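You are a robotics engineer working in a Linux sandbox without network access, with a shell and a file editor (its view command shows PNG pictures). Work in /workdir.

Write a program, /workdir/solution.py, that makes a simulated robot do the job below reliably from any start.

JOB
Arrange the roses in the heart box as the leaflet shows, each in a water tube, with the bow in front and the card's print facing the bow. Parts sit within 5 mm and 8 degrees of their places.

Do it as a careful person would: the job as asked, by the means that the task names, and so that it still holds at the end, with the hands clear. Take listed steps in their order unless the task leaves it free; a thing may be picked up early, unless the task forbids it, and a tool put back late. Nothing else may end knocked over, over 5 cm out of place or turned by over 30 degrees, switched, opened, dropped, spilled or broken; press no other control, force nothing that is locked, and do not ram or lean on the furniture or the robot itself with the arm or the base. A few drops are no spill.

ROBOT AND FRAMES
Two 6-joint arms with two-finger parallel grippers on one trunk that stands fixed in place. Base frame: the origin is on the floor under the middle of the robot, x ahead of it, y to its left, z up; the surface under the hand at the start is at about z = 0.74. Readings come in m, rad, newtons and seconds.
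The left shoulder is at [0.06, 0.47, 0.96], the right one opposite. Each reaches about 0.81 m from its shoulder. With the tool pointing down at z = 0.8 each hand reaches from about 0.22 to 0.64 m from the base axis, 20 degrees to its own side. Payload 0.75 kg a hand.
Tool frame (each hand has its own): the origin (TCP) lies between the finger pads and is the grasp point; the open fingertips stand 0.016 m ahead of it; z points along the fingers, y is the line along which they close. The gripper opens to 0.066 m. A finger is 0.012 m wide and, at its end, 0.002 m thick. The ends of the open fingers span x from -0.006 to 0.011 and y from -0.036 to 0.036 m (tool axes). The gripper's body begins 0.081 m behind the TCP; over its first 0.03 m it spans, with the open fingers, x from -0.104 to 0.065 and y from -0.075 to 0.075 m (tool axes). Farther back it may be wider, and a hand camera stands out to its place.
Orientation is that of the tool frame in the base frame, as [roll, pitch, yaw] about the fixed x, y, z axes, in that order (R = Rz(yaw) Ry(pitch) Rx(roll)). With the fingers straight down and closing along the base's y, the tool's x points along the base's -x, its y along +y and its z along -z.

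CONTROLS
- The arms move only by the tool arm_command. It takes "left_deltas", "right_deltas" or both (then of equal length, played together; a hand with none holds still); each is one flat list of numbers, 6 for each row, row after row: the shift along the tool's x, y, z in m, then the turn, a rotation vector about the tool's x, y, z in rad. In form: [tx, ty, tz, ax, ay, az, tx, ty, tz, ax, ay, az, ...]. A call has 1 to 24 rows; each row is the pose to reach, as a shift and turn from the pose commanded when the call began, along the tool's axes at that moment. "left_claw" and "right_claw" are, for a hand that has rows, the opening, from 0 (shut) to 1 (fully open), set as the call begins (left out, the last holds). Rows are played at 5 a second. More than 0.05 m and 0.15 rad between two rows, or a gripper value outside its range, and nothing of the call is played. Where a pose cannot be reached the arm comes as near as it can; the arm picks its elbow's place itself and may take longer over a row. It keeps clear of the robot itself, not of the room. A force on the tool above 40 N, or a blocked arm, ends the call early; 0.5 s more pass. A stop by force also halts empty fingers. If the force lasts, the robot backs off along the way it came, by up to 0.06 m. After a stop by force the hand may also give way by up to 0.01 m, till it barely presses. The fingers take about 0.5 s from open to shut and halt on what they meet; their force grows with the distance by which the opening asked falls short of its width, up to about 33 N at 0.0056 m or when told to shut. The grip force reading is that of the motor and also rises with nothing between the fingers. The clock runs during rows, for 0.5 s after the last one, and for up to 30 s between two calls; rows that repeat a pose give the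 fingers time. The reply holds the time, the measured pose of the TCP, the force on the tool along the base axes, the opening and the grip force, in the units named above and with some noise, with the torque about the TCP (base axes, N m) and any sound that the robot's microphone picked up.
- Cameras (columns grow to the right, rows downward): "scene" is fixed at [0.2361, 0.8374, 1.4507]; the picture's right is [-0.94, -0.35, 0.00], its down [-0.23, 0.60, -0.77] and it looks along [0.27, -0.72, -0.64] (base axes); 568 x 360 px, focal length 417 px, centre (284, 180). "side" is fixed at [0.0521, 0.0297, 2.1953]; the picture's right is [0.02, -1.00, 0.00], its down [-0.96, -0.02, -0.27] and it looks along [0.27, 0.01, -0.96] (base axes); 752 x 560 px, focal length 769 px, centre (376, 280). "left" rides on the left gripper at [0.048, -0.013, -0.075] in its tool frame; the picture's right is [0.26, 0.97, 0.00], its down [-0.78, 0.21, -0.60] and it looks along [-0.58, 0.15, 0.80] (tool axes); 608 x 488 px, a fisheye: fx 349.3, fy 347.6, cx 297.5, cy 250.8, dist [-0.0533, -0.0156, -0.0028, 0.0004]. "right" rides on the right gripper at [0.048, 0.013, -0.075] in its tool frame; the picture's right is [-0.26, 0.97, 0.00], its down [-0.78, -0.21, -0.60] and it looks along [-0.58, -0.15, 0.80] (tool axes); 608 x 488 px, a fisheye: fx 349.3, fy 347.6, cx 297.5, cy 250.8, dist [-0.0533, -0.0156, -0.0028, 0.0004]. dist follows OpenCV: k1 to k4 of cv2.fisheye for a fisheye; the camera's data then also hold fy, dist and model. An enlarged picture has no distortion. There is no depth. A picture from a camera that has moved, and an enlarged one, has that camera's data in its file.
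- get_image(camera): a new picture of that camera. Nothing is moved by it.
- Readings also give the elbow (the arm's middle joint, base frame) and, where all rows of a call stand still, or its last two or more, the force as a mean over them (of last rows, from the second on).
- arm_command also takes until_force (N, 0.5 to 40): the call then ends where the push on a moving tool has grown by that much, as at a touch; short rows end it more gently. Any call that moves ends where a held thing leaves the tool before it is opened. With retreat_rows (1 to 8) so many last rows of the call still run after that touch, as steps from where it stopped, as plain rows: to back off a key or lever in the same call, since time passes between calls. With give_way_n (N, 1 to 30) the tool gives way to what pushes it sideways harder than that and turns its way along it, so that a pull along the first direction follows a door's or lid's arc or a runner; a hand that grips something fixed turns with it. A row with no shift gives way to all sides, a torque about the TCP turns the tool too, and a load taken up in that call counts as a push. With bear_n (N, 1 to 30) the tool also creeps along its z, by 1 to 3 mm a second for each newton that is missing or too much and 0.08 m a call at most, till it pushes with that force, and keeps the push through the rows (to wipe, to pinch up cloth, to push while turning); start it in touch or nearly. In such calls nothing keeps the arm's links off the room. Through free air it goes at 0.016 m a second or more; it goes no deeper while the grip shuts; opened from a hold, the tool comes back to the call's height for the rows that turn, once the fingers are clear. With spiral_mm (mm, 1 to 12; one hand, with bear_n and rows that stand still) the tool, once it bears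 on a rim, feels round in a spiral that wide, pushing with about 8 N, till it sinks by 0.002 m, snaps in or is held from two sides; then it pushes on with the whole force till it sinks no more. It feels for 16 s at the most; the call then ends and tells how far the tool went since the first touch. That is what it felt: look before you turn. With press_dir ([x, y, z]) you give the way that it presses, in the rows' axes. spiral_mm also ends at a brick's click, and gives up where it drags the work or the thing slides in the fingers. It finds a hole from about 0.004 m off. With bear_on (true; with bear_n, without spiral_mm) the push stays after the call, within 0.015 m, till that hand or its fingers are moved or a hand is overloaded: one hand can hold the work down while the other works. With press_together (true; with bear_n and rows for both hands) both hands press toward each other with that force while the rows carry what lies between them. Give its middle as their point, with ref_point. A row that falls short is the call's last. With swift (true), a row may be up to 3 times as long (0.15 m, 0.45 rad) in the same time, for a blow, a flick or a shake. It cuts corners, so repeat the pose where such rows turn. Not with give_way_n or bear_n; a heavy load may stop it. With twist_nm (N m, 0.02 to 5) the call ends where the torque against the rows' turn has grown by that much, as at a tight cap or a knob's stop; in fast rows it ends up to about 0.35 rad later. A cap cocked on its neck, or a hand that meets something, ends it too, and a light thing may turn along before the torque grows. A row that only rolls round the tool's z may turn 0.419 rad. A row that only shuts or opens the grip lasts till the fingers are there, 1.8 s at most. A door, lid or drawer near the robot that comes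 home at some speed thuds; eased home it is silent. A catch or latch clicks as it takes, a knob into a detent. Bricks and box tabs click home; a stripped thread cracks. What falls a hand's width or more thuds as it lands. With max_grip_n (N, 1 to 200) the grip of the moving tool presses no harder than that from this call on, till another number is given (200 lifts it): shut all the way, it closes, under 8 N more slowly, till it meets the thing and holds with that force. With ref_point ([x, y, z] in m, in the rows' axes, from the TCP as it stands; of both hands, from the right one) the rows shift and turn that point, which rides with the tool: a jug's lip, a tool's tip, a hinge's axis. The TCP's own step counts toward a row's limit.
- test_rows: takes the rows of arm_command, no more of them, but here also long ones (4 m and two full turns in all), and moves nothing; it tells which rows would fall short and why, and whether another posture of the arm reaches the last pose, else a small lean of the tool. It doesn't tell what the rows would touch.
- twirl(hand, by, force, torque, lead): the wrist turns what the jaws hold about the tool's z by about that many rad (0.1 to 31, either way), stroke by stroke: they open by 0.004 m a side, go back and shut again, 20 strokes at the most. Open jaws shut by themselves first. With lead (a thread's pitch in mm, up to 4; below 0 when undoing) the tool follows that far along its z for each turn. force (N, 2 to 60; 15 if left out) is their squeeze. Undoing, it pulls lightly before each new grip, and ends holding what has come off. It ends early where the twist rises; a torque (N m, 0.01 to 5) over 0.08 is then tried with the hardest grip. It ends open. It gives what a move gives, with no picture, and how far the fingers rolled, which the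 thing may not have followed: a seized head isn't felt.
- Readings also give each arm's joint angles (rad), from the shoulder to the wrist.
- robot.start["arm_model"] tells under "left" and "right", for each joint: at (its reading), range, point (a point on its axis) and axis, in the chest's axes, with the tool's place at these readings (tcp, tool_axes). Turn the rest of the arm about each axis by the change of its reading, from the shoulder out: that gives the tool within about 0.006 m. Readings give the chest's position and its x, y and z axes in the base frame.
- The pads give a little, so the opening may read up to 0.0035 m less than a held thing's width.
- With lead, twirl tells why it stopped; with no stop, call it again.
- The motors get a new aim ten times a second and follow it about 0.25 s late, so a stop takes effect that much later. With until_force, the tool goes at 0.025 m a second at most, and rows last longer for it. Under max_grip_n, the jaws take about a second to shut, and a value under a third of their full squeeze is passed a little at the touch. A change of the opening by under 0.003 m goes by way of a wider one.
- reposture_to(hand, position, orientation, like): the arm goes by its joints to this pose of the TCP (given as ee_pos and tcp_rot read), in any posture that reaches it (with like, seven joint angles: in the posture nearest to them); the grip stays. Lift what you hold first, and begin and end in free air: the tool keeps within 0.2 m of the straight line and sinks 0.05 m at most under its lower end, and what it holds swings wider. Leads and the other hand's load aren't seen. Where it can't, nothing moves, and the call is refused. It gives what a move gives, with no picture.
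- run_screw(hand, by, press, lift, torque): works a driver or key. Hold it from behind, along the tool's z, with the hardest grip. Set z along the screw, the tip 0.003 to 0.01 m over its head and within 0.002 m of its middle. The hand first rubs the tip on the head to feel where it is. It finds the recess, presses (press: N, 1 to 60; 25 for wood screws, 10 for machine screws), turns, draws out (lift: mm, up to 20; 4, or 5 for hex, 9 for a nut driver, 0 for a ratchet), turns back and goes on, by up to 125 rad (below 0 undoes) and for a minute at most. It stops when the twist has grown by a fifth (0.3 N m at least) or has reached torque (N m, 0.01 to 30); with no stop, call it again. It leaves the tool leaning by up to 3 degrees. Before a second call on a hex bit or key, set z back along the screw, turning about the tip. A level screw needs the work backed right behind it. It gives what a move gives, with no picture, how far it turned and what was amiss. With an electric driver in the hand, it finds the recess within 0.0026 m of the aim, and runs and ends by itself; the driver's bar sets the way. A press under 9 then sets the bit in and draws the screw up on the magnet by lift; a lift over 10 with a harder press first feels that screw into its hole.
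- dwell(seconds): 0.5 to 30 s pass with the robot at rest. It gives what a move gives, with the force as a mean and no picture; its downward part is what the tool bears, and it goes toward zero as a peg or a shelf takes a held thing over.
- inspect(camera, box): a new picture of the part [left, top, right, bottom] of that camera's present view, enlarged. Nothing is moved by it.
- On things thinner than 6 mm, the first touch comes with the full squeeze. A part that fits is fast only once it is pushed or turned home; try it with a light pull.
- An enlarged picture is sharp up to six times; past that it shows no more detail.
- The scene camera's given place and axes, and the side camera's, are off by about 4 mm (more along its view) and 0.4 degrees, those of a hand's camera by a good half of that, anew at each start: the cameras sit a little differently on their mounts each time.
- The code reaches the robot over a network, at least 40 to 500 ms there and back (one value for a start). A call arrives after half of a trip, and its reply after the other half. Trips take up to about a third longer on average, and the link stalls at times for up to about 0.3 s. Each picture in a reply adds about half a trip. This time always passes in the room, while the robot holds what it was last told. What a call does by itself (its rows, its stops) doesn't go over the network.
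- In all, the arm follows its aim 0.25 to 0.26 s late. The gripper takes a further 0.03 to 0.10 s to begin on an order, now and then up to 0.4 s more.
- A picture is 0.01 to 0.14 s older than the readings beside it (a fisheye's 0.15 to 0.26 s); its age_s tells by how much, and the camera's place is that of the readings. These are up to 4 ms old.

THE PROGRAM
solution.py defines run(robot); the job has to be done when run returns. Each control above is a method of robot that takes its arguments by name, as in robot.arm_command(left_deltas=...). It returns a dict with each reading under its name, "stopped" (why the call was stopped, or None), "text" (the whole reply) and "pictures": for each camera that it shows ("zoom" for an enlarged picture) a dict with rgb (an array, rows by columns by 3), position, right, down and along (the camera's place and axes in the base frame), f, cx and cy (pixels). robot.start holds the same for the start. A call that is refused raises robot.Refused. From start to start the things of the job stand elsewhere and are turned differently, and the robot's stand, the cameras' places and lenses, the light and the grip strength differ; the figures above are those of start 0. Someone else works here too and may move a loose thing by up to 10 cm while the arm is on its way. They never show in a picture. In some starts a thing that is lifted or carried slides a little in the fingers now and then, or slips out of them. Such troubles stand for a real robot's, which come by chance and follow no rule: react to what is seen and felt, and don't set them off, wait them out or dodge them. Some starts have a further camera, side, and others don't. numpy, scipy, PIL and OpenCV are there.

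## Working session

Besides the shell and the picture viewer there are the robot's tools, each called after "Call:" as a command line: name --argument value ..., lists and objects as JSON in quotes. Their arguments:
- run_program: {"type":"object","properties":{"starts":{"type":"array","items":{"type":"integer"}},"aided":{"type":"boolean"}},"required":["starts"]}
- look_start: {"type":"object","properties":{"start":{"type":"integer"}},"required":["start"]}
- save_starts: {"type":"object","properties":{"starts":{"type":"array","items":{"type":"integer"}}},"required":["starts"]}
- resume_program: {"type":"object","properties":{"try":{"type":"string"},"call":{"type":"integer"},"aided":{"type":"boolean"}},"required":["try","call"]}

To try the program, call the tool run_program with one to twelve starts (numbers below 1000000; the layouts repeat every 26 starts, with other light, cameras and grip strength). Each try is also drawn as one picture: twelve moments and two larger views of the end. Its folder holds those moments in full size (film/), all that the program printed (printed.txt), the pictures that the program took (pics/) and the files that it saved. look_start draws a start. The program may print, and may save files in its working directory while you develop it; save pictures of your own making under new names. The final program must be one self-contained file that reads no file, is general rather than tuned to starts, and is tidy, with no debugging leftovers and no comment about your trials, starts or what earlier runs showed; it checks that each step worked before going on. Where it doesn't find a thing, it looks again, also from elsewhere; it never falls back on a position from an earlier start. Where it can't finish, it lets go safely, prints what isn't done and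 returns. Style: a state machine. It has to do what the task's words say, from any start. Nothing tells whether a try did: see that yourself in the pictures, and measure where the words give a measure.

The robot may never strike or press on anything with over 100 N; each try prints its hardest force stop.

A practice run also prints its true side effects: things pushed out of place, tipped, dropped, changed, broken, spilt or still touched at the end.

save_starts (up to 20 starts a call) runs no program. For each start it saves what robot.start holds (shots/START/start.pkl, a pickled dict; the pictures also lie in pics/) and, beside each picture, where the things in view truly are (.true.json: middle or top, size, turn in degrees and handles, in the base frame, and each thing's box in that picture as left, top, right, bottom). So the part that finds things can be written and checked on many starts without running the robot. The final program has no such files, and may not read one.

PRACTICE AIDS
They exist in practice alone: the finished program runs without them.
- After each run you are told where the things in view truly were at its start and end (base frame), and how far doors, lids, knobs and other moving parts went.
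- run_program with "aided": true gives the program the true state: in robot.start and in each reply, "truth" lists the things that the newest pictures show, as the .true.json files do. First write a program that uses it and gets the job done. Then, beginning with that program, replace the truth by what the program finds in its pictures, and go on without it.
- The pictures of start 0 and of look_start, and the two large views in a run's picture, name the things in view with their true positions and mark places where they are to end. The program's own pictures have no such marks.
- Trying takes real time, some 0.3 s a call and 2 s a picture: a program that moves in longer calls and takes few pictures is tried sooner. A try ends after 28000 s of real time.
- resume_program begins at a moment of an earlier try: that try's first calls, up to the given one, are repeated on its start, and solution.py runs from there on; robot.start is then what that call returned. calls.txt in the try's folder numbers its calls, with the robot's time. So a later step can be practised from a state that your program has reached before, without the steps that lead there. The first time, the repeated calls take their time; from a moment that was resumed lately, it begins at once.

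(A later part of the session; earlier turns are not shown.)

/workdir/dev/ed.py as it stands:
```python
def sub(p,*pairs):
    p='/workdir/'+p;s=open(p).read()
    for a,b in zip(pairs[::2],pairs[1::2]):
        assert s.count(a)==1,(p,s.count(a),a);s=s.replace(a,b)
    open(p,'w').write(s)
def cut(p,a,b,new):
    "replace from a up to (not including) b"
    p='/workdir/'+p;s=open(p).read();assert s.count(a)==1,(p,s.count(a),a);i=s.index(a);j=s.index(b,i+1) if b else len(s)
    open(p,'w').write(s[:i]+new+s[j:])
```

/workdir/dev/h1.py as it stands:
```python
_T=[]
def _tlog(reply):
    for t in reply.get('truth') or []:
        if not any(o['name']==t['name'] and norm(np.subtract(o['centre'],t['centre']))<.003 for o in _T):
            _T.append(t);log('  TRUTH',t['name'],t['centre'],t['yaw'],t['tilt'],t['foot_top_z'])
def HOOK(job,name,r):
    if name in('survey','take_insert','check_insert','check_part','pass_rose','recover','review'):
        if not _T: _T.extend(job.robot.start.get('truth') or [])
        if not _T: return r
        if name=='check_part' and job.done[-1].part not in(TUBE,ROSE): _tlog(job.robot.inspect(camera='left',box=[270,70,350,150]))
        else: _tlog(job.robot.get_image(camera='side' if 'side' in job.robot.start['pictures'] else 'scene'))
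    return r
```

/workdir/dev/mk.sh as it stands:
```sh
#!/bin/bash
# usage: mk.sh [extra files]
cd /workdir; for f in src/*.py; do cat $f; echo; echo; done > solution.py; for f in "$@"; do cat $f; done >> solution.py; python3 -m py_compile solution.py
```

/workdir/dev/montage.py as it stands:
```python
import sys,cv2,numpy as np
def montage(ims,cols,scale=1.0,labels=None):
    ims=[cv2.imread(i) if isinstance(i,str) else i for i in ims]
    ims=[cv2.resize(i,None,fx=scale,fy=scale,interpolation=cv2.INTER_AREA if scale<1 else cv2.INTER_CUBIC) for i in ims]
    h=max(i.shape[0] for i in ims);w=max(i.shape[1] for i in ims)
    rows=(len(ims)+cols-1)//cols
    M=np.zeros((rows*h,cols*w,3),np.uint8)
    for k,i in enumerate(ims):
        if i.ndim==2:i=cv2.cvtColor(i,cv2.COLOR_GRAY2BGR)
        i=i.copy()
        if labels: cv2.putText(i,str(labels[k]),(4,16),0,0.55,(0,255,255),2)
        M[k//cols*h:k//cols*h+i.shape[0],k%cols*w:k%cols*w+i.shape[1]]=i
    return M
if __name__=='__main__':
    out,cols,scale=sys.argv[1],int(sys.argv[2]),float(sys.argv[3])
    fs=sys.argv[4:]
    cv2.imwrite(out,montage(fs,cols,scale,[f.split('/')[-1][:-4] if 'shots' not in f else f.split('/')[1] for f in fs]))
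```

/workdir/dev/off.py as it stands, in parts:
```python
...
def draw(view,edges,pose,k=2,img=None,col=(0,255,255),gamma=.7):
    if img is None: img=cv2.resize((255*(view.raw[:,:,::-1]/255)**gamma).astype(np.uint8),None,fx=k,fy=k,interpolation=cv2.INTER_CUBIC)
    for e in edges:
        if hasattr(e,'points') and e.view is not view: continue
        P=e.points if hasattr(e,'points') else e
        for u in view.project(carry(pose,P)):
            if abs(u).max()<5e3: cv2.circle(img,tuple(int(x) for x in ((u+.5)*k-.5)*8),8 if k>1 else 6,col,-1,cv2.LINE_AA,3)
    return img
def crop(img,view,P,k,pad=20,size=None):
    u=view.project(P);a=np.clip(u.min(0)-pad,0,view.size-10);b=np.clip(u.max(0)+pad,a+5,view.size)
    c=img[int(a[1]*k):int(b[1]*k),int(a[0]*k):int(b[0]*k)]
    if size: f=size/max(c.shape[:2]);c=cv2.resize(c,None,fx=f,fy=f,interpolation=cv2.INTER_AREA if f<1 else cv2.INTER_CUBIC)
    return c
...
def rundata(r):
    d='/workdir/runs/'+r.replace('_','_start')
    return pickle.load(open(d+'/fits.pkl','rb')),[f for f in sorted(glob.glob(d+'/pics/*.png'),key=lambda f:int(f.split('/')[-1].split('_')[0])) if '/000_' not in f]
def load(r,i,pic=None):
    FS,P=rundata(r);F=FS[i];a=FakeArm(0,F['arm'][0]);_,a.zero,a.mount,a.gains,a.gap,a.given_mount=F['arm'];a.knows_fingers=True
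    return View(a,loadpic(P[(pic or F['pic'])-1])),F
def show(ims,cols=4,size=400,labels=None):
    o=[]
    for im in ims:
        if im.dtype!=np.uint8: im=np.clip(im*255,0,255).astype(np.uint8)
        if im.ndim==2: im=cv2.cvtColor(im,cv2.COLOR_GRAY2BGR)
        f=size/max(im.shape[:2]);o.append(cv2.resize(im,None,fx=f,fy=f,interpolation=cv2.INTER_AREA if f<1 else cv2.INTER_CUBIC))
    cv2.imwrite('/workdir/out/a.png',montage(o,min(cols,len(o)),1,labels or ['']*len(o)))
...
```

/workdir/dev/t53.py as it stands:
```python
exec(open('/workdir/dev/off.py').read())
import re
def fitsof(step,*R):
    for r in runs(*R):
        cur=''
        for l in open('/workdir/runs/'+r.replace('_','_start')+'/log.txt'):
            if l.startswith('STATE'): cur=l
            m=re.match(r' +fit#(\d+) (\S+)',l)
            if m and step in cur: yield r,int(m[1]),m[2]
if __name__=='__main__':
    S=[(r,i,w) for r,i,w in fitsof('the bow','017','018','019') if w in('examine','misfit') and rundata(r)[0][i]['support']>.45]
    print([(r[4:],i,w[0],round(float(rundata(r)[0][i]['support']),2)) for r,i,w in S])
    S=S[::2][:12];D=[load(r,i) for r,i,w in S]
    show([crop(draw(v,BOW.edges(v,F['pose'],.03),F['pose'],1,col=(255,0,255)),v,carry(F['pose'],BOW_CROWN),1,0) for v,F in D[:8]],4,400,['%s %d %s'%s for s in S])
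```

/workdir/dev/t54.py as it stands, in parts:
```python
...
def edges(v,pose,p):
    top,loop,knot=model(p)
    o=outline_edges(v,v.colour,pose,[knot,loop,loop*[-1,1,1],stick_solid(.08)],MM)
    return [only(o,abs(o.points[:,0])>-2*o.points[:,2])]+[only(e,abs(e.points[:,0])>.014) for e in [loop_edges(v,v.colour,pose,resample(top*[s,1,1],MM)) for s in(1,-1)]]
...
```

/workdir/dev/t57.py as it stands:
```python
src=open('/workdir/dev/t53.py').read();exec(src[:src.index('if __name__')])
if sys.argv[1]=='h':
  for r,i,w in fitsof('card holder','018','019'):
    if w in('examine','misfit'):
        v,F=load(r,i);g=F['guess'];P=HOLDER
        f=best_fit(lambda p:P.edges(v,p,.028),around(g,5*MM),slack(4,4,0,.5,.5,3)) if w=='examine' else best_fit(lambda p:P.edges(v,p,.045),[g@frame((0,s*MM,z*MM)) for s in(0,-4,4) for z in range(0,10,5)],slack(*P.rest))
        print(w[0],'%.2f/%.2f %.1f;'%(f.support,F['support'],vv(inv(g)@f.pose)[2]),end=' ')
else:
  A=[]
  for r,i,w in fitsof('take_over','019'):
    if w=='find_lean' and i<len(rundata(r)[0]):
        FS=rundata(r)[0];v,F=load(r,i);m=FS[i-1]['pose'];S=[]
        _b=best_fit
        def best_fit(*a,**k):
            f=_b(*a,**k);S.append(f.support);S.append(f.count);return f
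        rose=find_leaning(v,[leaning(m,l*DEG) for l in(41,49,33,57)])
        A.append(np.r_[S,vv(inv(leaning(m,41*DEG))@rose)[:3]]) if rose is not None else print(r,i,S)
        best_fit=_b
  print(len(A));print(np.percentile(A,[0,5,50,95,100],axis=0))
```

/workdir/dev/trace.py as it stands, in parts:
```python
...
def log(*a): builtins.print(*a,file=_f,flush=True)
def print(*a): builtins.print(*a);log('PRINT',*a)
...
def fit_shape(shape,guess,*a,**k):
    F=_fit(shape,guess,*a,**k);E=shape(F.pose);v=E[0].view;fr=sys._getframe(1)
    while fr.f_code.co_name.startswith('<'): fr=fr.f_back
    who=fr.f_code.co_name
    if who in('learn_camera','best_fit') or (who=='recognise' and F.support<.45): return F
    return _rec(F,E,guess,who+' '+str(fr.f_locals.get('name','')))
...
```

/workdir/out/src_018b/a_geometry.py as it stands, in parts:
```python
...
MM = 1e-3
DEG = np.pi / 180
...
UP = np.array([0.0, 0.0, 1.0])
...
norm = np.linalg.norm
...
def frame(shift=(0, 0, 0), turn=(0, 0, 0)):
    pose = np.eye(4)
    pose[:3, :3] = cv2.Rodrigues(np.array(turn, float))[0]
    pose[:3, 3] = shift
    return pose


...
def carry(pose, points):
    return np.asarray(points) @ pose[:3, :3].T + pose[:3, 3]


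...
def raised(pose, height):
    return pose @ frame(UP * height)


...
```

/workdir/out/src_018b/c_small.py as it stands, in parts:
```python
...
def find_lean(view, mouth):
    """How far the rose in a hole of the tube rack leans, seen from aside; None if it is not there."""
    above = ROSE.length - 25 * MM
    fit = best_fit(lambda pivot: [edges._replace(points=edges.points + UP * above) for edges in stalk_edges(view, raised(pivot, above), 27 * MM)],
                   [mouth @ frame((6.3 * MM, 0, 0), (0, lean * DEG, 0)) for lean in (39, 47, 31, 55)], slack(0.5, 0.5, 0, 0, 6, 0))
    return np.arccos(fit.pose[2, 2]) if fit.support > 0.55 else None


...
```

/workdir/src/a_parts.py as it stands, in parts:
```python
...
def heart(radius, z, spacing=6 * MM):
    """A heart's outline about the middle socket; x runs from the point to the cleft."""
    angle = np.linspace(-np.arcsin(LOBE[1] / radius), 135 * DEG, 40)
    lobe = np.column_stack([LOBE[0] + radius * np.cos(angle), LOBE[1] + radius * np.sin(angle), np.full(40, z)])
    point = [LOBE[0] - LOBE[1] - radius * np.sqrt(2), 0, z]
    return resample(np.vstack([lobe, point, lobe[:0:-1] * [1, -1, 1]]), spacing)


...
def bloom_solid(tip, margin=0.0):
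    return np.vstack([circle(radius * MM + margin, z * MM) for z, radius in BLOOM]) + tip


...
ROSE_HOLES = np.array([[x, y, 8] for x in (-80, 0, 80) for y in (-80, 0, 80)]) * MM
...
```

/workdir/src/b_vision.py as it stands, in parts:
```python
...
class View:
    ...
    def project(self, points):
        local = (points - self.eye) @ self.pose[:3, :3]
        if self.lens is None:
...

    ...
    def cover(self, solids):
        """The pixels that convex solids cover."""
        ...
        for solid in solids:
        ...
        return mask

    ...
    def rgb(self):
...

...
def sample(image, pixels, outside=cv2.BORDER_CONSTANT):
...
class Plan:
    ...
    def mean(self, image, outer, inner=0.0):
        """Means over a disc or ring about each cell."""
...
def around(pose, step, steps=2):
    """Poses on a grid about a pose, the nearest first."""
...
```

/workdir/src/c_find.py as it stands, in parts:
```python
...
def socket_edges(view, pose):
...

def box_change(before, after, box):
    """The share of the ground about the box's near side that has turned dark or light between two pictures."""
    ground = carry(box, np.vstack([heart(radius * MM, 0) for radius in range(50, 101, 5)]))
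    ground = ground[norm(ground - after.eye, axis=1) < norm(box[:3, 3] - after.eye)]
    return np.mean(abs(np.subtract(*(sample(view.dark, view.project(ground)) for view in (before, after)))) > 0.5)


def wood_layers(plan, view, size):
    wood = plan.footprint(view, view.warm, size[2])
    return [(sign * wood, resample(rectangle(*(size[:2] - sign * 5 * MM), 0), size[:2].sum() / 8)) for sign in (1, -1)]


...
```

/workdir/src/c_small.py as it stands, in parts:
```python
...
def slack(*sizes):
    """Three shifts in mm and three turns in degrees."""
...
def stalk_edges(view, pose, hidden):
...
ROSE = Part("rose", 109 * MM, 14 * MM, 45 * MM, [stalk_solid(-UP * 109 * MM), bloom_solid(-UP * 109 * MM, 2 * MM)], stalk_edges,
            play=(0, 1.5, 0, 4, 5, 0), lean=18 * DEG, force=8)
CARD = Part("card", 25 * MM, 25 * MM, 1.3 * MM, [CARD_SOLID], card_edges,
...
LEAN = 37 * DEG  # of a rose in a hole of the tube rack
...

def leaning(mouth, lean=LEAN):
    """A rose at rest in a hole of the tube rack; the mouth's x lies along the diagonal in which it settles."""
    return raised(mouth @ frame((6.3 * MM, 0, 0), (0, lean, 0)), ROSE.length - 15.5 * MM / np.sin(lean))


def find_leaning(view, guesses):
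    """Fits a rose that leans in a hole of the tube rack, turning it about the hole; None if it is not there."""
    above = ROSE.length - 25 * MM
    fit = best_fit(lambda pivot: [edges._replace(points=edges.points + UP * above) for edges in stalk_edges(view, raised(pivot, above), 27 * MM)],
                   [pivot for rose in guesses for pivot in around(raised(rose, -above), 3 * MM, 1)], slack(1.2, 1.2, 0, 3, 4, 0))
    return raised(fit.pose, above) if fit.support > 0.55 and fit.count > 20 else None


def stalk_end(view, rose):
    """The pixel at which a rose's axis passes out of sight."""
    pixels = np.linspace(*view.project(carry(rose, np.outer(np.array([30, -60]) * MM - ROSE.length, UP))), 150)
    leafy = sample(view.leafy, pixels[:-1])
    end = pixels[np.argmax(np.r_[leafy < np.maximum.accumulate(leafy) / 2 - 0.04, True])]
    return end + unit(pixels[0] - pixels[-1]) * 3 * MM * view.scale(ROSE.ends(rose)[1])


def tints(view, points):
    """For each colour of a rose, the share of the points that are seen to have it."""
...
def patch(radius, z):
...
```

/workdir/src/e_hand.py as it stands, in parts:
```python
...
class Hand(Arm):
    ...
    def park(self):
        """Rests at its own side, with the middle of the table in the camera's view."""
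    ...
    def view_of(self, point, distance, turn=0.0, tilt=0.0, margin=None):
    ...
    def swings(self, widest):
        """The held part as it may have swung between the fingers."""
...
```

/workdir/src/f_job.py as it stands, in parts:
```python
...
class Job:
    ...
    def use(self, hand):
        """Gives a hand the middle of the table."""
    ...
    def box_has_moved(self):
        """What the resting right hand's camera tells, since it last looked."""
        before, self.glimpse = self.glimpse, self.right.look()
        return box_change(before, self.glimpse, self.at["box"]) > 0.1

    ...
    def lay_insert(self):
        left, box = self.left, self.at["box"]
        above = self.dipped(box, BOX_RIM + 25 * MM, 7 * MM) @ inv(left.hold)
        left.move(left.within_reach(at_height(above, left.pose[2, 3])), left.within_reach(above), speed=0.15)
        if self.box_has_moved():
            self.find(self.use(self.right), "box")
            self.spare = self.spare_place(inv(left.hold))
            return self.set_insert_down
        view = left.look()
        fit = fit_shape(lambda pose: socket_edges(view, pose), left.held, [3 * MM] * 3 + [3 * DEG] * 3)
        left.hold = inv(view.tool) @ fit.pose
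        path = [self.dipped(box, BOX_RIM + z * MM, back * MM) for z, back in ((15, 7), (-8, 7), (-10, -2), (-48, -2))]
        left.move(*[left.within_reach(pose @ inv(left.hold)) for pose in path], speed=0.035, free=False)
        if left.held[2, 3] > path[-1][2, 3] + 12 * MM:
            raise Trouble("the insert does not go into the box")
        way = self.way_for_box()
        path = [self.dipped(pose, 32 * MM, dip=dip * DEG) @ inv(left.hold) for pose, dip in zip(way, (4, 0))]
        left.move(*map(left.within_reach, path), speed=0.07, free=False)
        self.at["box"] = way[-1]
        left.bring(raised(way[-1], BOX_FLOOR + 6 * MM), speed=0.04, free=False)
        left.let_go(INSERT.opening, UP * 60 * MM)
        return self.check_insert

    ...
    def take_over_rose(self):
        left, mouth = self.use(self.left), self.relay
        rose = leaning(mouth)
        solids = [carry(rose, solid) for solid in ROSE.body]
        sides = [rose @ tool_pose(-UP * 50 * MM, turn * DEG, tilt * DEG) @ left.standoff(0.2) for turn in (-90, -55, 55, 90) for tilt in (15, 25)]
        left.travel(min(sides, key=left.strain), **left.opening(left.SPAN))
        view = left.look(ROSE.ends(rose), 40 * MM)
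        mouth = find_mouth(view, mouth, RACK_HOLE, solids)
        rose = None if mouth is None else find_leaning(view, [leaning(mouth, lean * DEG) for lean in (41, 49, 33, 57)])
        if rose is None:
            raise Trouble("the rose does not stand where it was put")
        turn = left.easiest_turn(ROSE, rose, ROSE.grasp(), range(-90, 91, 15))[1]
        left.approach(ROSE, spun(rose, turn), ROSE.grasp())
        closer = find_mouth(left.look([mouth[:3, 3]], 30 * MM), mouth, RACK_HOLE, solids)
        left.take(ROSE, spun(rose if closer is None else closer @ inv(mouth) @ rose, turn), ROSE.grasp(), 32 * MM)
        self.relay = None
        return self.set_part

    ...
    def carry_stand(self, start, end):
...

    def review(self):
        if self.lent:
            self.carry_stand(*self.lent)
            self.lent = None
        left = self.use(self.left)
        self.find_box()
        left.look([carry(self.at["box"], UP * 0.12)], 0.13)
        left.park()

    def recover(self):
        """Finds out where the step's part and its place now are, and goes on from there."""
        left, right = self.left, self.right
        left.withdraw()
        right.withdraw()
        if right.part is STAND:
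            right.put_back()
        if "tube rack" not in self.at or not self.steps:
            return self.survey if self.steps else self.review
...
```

```bash
cd /workdir; python3 - <<'E'
exec(open('dev/ed.py').read())
sub('src/c_small.py','[pivot for rose in guesses for pivot in around(raised(rose, -above), 3 * MM, 1)], slack(1.2, 1.2, 0, 3, 4, 0))','[rose @ frame((x * MM, 0, -above)) for rose in guesses for x in (0, -3, 3)], slack(1.5, 0, 0, 0, 6, 0))',
'turning it about the hole;','seen from aside;')
E
python3 dev/t57.py r; cat > dev/t58.py <<'E'
exec(open('/workdir/dev/off.py').read())
import re
ims=[]
for r,p in (('019_153',114),('019_140',113)):
    L=[int(l.split()[-1]) for l in open('runs/'+r.replace('_','_start')+'/log.txt') if 'change 0' in l];q=L[L.index(p)-1]
    ims+=[cv2.imread(rundata(r)[1][k-1]) for k in(q,p)]
show(ims,4,400)
E
python3 dev/t58.py
```

```text
70
[[  0.57  92.    -3.22  -0.    -4.99]
 [  0.59  93.    -2.17  -0.    -4.99]
 [  0.88  97.    -0.9    0.    -0.03]
 [  0.92 102.     3.01   0.    -0.  ]
 [  0.94 103.     7.06   0.    -0.  ]]
```

View /workdir/out/a.png

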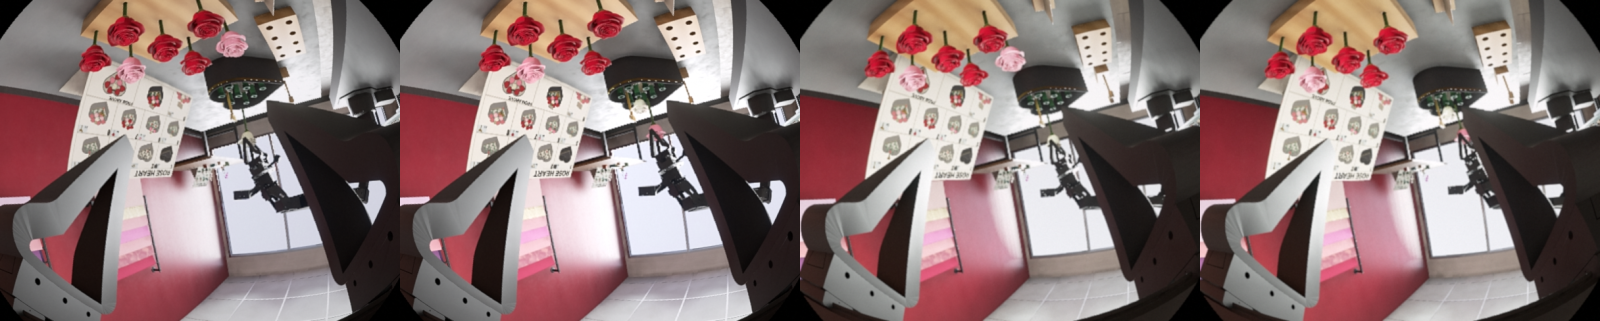

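```bash
cd /workdir; python3 - <<'E'
exec(open('dev/ed.py').read())
cut('src/c_small.py','def leaning(','def stalk_end','''def leaning(mouth, lean=LEAN):
    """A rose at rest in a hole of the tube rack; the mouth's x lies along the diagonal in which it settles."""
    return propped(mouth @ frame((6.3 * MM, 0, 0), (0, lean, 0)))


def propped(pivot):
    """The rose that lies on a hole's rim at the pivot, with its tip against the far wall."""
    return raised(pivot, ROSE.length - 15.5 * MM / max(norm(pivot[:2, 2]), 0.5))


def find_leaning(view, mouth):
    """The rose in a hole of the tube rack, seen from aside; None if it is not there."""
    above = ROSE.length - 27 * MM
    pivots = [mouth @ frame((x * MM, 0, 0), (0, lean * DEG, 0)) for lean in (41, 49, 33, 57) for x in (6.3, 3, 10)]
    fit = best_fit(lambda pivot: [edges._replace(points=edges.points + UP * above) for edges in stalk_edges(view, raised(pivot, above), 29 * MM)],
                   pivots, slack(1.5, 0, 0, 0, 6, 0))
    return propped(fit.pose) if fit.support > 0.52 else None


''')
sub('src/f_job.py','find_leaning(view, [leaning(mouth, lean * DEG) for lean in (41, 49, 33, 57)])','find_leaning(view, mouth)',
'box_change(before, self.glimpse, self.at["box"]) > 0.1','box_change(before, self.glimpse, self.at["box"], self.at["rose rack"]) > 0.1')
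cut('src/c_find.py','def box_change','def wood_layers','''def box_change(before, after, box, rose_rack):
    """The share of the ground about the box's near side that has turned dark or light between two pictures."""
    ground = carry(box, np.vstack([heart(radius * MM, 0) for radius in range(50, 101, 5)]))
    ground = ground[norm(ground - after.eye, axis=1) < norm(box[:3, 3] - after.eye)]
    blooms = sample(after.cover(carry(rose_rack, bloom_solid(hole, 6 * MM)) for hole in ROSE_HOLES), after.project(ground))
    return np.mean((abs(np.subtract(*(sample(view.dark, view.project(ground)) for view in (before, after)))) > 0.5) & (blooms == 0))


''')
s=open('dev/t57.py').read().replace("find_leaning(v,[leaning(m,l*DEG) for l in(41,49,33,57)])","find_leaning(v,m)").replace("        best_fit=_b","        best_fit=_b\n        if S[0]<.7: print(r,i,S[0],F['support'])")
open('dev/t57.py','w').write(s)
E
python3 dev/t57.py r
```

```text
019_142 231 0.5714286 0.48448247
019_142 238 0.57731956 0.50616395
019_142 244 0.57731956 0.5127499
019_142 251 0.56122446 0.503602
019_142 258 0.58538836 0.5021144
70
[[ 0.56 87.   -2.88 -0.   -2.22]
 [ 0.58 88.45 -2.21 -0.   -1.4 ]
 [ 0.92 93.   -0.73  0.   -0.3 ]
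 [ 0.94 98.    3.43  0.    1.05]
 [ 0.95 99.    7.1   0.    1.91]]
```

```bash
cd /workdir; cat > dev/t58.py <<'E'
exec(open('/workdir/dev/off.py').read())
v,F=load('019_142',231);m=rundata('019_142')[0][230]['pose'];P=find_leaning(v,m);c=carry(P,[-UP*.065])
show([crop(draw(v,stalk_edges(v,P,.027),P,3,col=(255,0,255),gamma=1),v,c,3,110),crop(2*v.leafy,v,c,1,110)],2,450)
u=v.project(c)[0].astype(int);print(v.rgb[u[1],u[0]-22:u[0]+22:2].astype(int).T)
E
python3 dev/t58.py
```

```text
[[226 225 226 228 229 227 205  96  63  61  64  71  88 116 167 216 229 233 234 237 241 240]
 [186 185 187 190 191 187 173  83  63  68  77  87 111 144 192 214 197 196 198 201 206 205]
 [141 140 142 145 145 143 133  51  31  32  35  44  64  98 151 178 157 153 155 158 162 161]]
```

View /workdir/out/a.png

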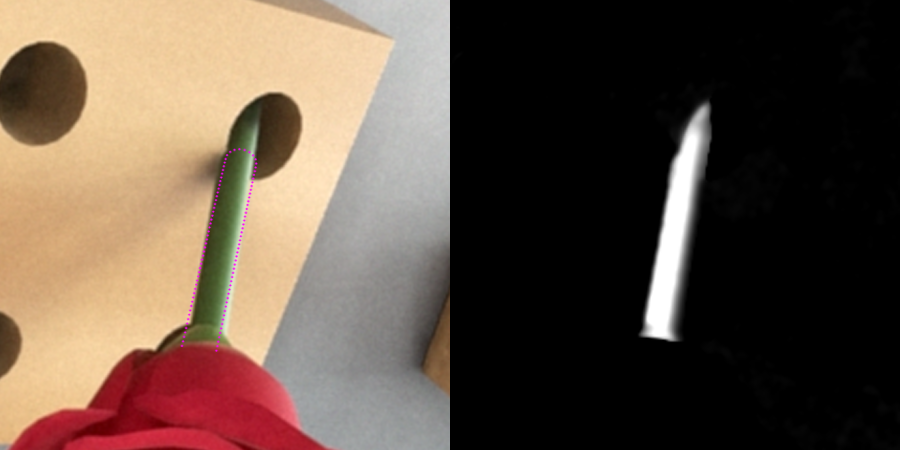

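```bash
cd /workdir; python3 - <<'E'
exec(open('dev/ed.py').read())
sub('src/c_small.py','if fit.support > 0.52 else None','if fit.support > ROSE.proof else None','force=8)','force=8, proof=0.42)')
sub('src/f_job.py','''        fit = fit_shape(lambda pose: socket_edges(view, pose), left.held, [3 * MM] * 3 + [3 * DEG] * 3)
''','''        fit = best_fit(lambda pose: socket_edges(view, pose), [raised(pose, -slid * MM) for pose in left.swings(15) for slid in (0, 5, 10, 15)],
                       slack(3, 3, 3, 3, 3, 3))
''')
cut('src/f_job.py','    def review','    def recover','''    def review(self):
        """Puts back what was borrowed, looks the blooms over and clears the hands away."""
        if self.lent:
            self.carry_stand(*self.lent)
            self.lent = None
        left, box = self.use(self.left), self.at["box"]
        view = left.view_of(carry(box, (0.06, 0, 0.12)), 0.3)
        for step in self.done:
            shares = step.colour and tints(view, carry(box @ step.home, patch(12 * MM, 7 * MM)))
            if shares and shares[step.colour] < 0.4:
                print(f"Not done: {step.name} is no longer seen in its place.")
        left.park()

''')
E
cat > dev/h2.py <<'E'
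_H1=HOOK
def HOOK(job,name,r):
    r=_H1(job,name,r)
    if name=='recover': _S['long']=1
    return None if len(job.done)>=(7 if _S.get('long') else 2) else r
E
bash dev/mockall.sh 2>&1 | tail -5; dev/mk.sh dev/trace.py dev/h1.py dev/h2.py
```

```text
       ~~~~~~~~~~~~~~~~~~^^
  File "/workdir/src/f_job.py", line 155, in box_has_moved
    return box_change(before, self.glimpse, self.at["box"], self.at["rose rack"]) > 0.1
           ~~~~~~~~~~^^^^^^^^^^^^^^^^^^^^^^^^^^^^^^^^^^^^^^^^^^^^^^^^^^^^^^^^^^^^
TypeError box_change() takes 3 positional arguments but 4 were given
```

```bash
cd /workdir; grep -n "box_change\|find_lean" dev/mock*.py; cat dev/mockall.sh; cat dev/mock_more.py; wc -l dev/mock.py
```

```text
dev/mock_more.py:1:def box_change(a,b,box):
cd /workdir; (timeout 560 python3 dev/mock.py $(seq 0 12) > /tmp/m1 2>&1 &  timeout 560 python3 dev/mock.py $(seq 13 25) >/tmp/m2 2>&1; wait); cat /tmp/m1 /tmp/m2 | tr -d "':" | sed -E 's/ t=[0-9]+ cpu [0-9]+//'
def box_change(a,b,box):
    g=carry(box,heart(.08,0));g=g[norm(g-b.eye,axis=1)<norm(box[:3,3]-b.eye)];M.flag('watchhidden',.8-sample(b.clear,b.project(g)).mean());return 0
def stalk_end(view,pose): return view.project(ROSE.ends(pose,.012)[1])
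_n=[0]
def card_in_clip(view,card):
    _n[0]+=1;M.flag('cardhidden',.99-sample(view.clear,view.project(carry(card,CARD_SOLID))).mean());return card,card@frame((.004*(_n[0]%2),0,0))
def tints(view,pts):
    d=norm(np.array(W['roses']+[(9,9)])-pts.mean(0)[:2],axis=1);return Counter({k:float(d.min()<.03) for k in('red','pink','white')})
_pr=Job.plan_relay
def plan_relay(s,g):
    m,t=_pr(s,g);M.flag('relaystrain',s.left.easiest_turn(ROSE,leaning(m),ROSE.grasp(),range(-90,91,30))[0]+g.easiest_turn(ROSE,leaning(m),inv(g.hold),[t/DEG])[0]-.6);return m,t
Job.plan_relay=plan_relay
83 dev/mock.py
```

```bash
cd /workdir; sed -i 's/def box_change(a,b,box)/def box_change(a,b,box,rack)/' dev/mock_more.py; timeout 500 python3 dev/mock.py 0 11 2>&1 | tail -5 | cut -c1-300; dev/mk.sh dev/trace.py dev/h1.py dev/h2.py
```

```text
Not done: rose 5 (red) is no longer seen in its place.
Not done: rose 6 (red) is no longer seen in its place.
Not done: rose 7 (red) is no longer seen in its place.
Not done: rose 8 (red) is no longer seen in its place.
11 t=1023 cpu 13 {'lay_insert': {'lq4lo': 0.001}, 'take_rose': {'lean': 25.785}, 'lend_stand': {'lent': 1.0}, 'take_card': {'rjump': 0.025, 'lean': 14.898}, 'review': {'rjump': 0.025}}
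```

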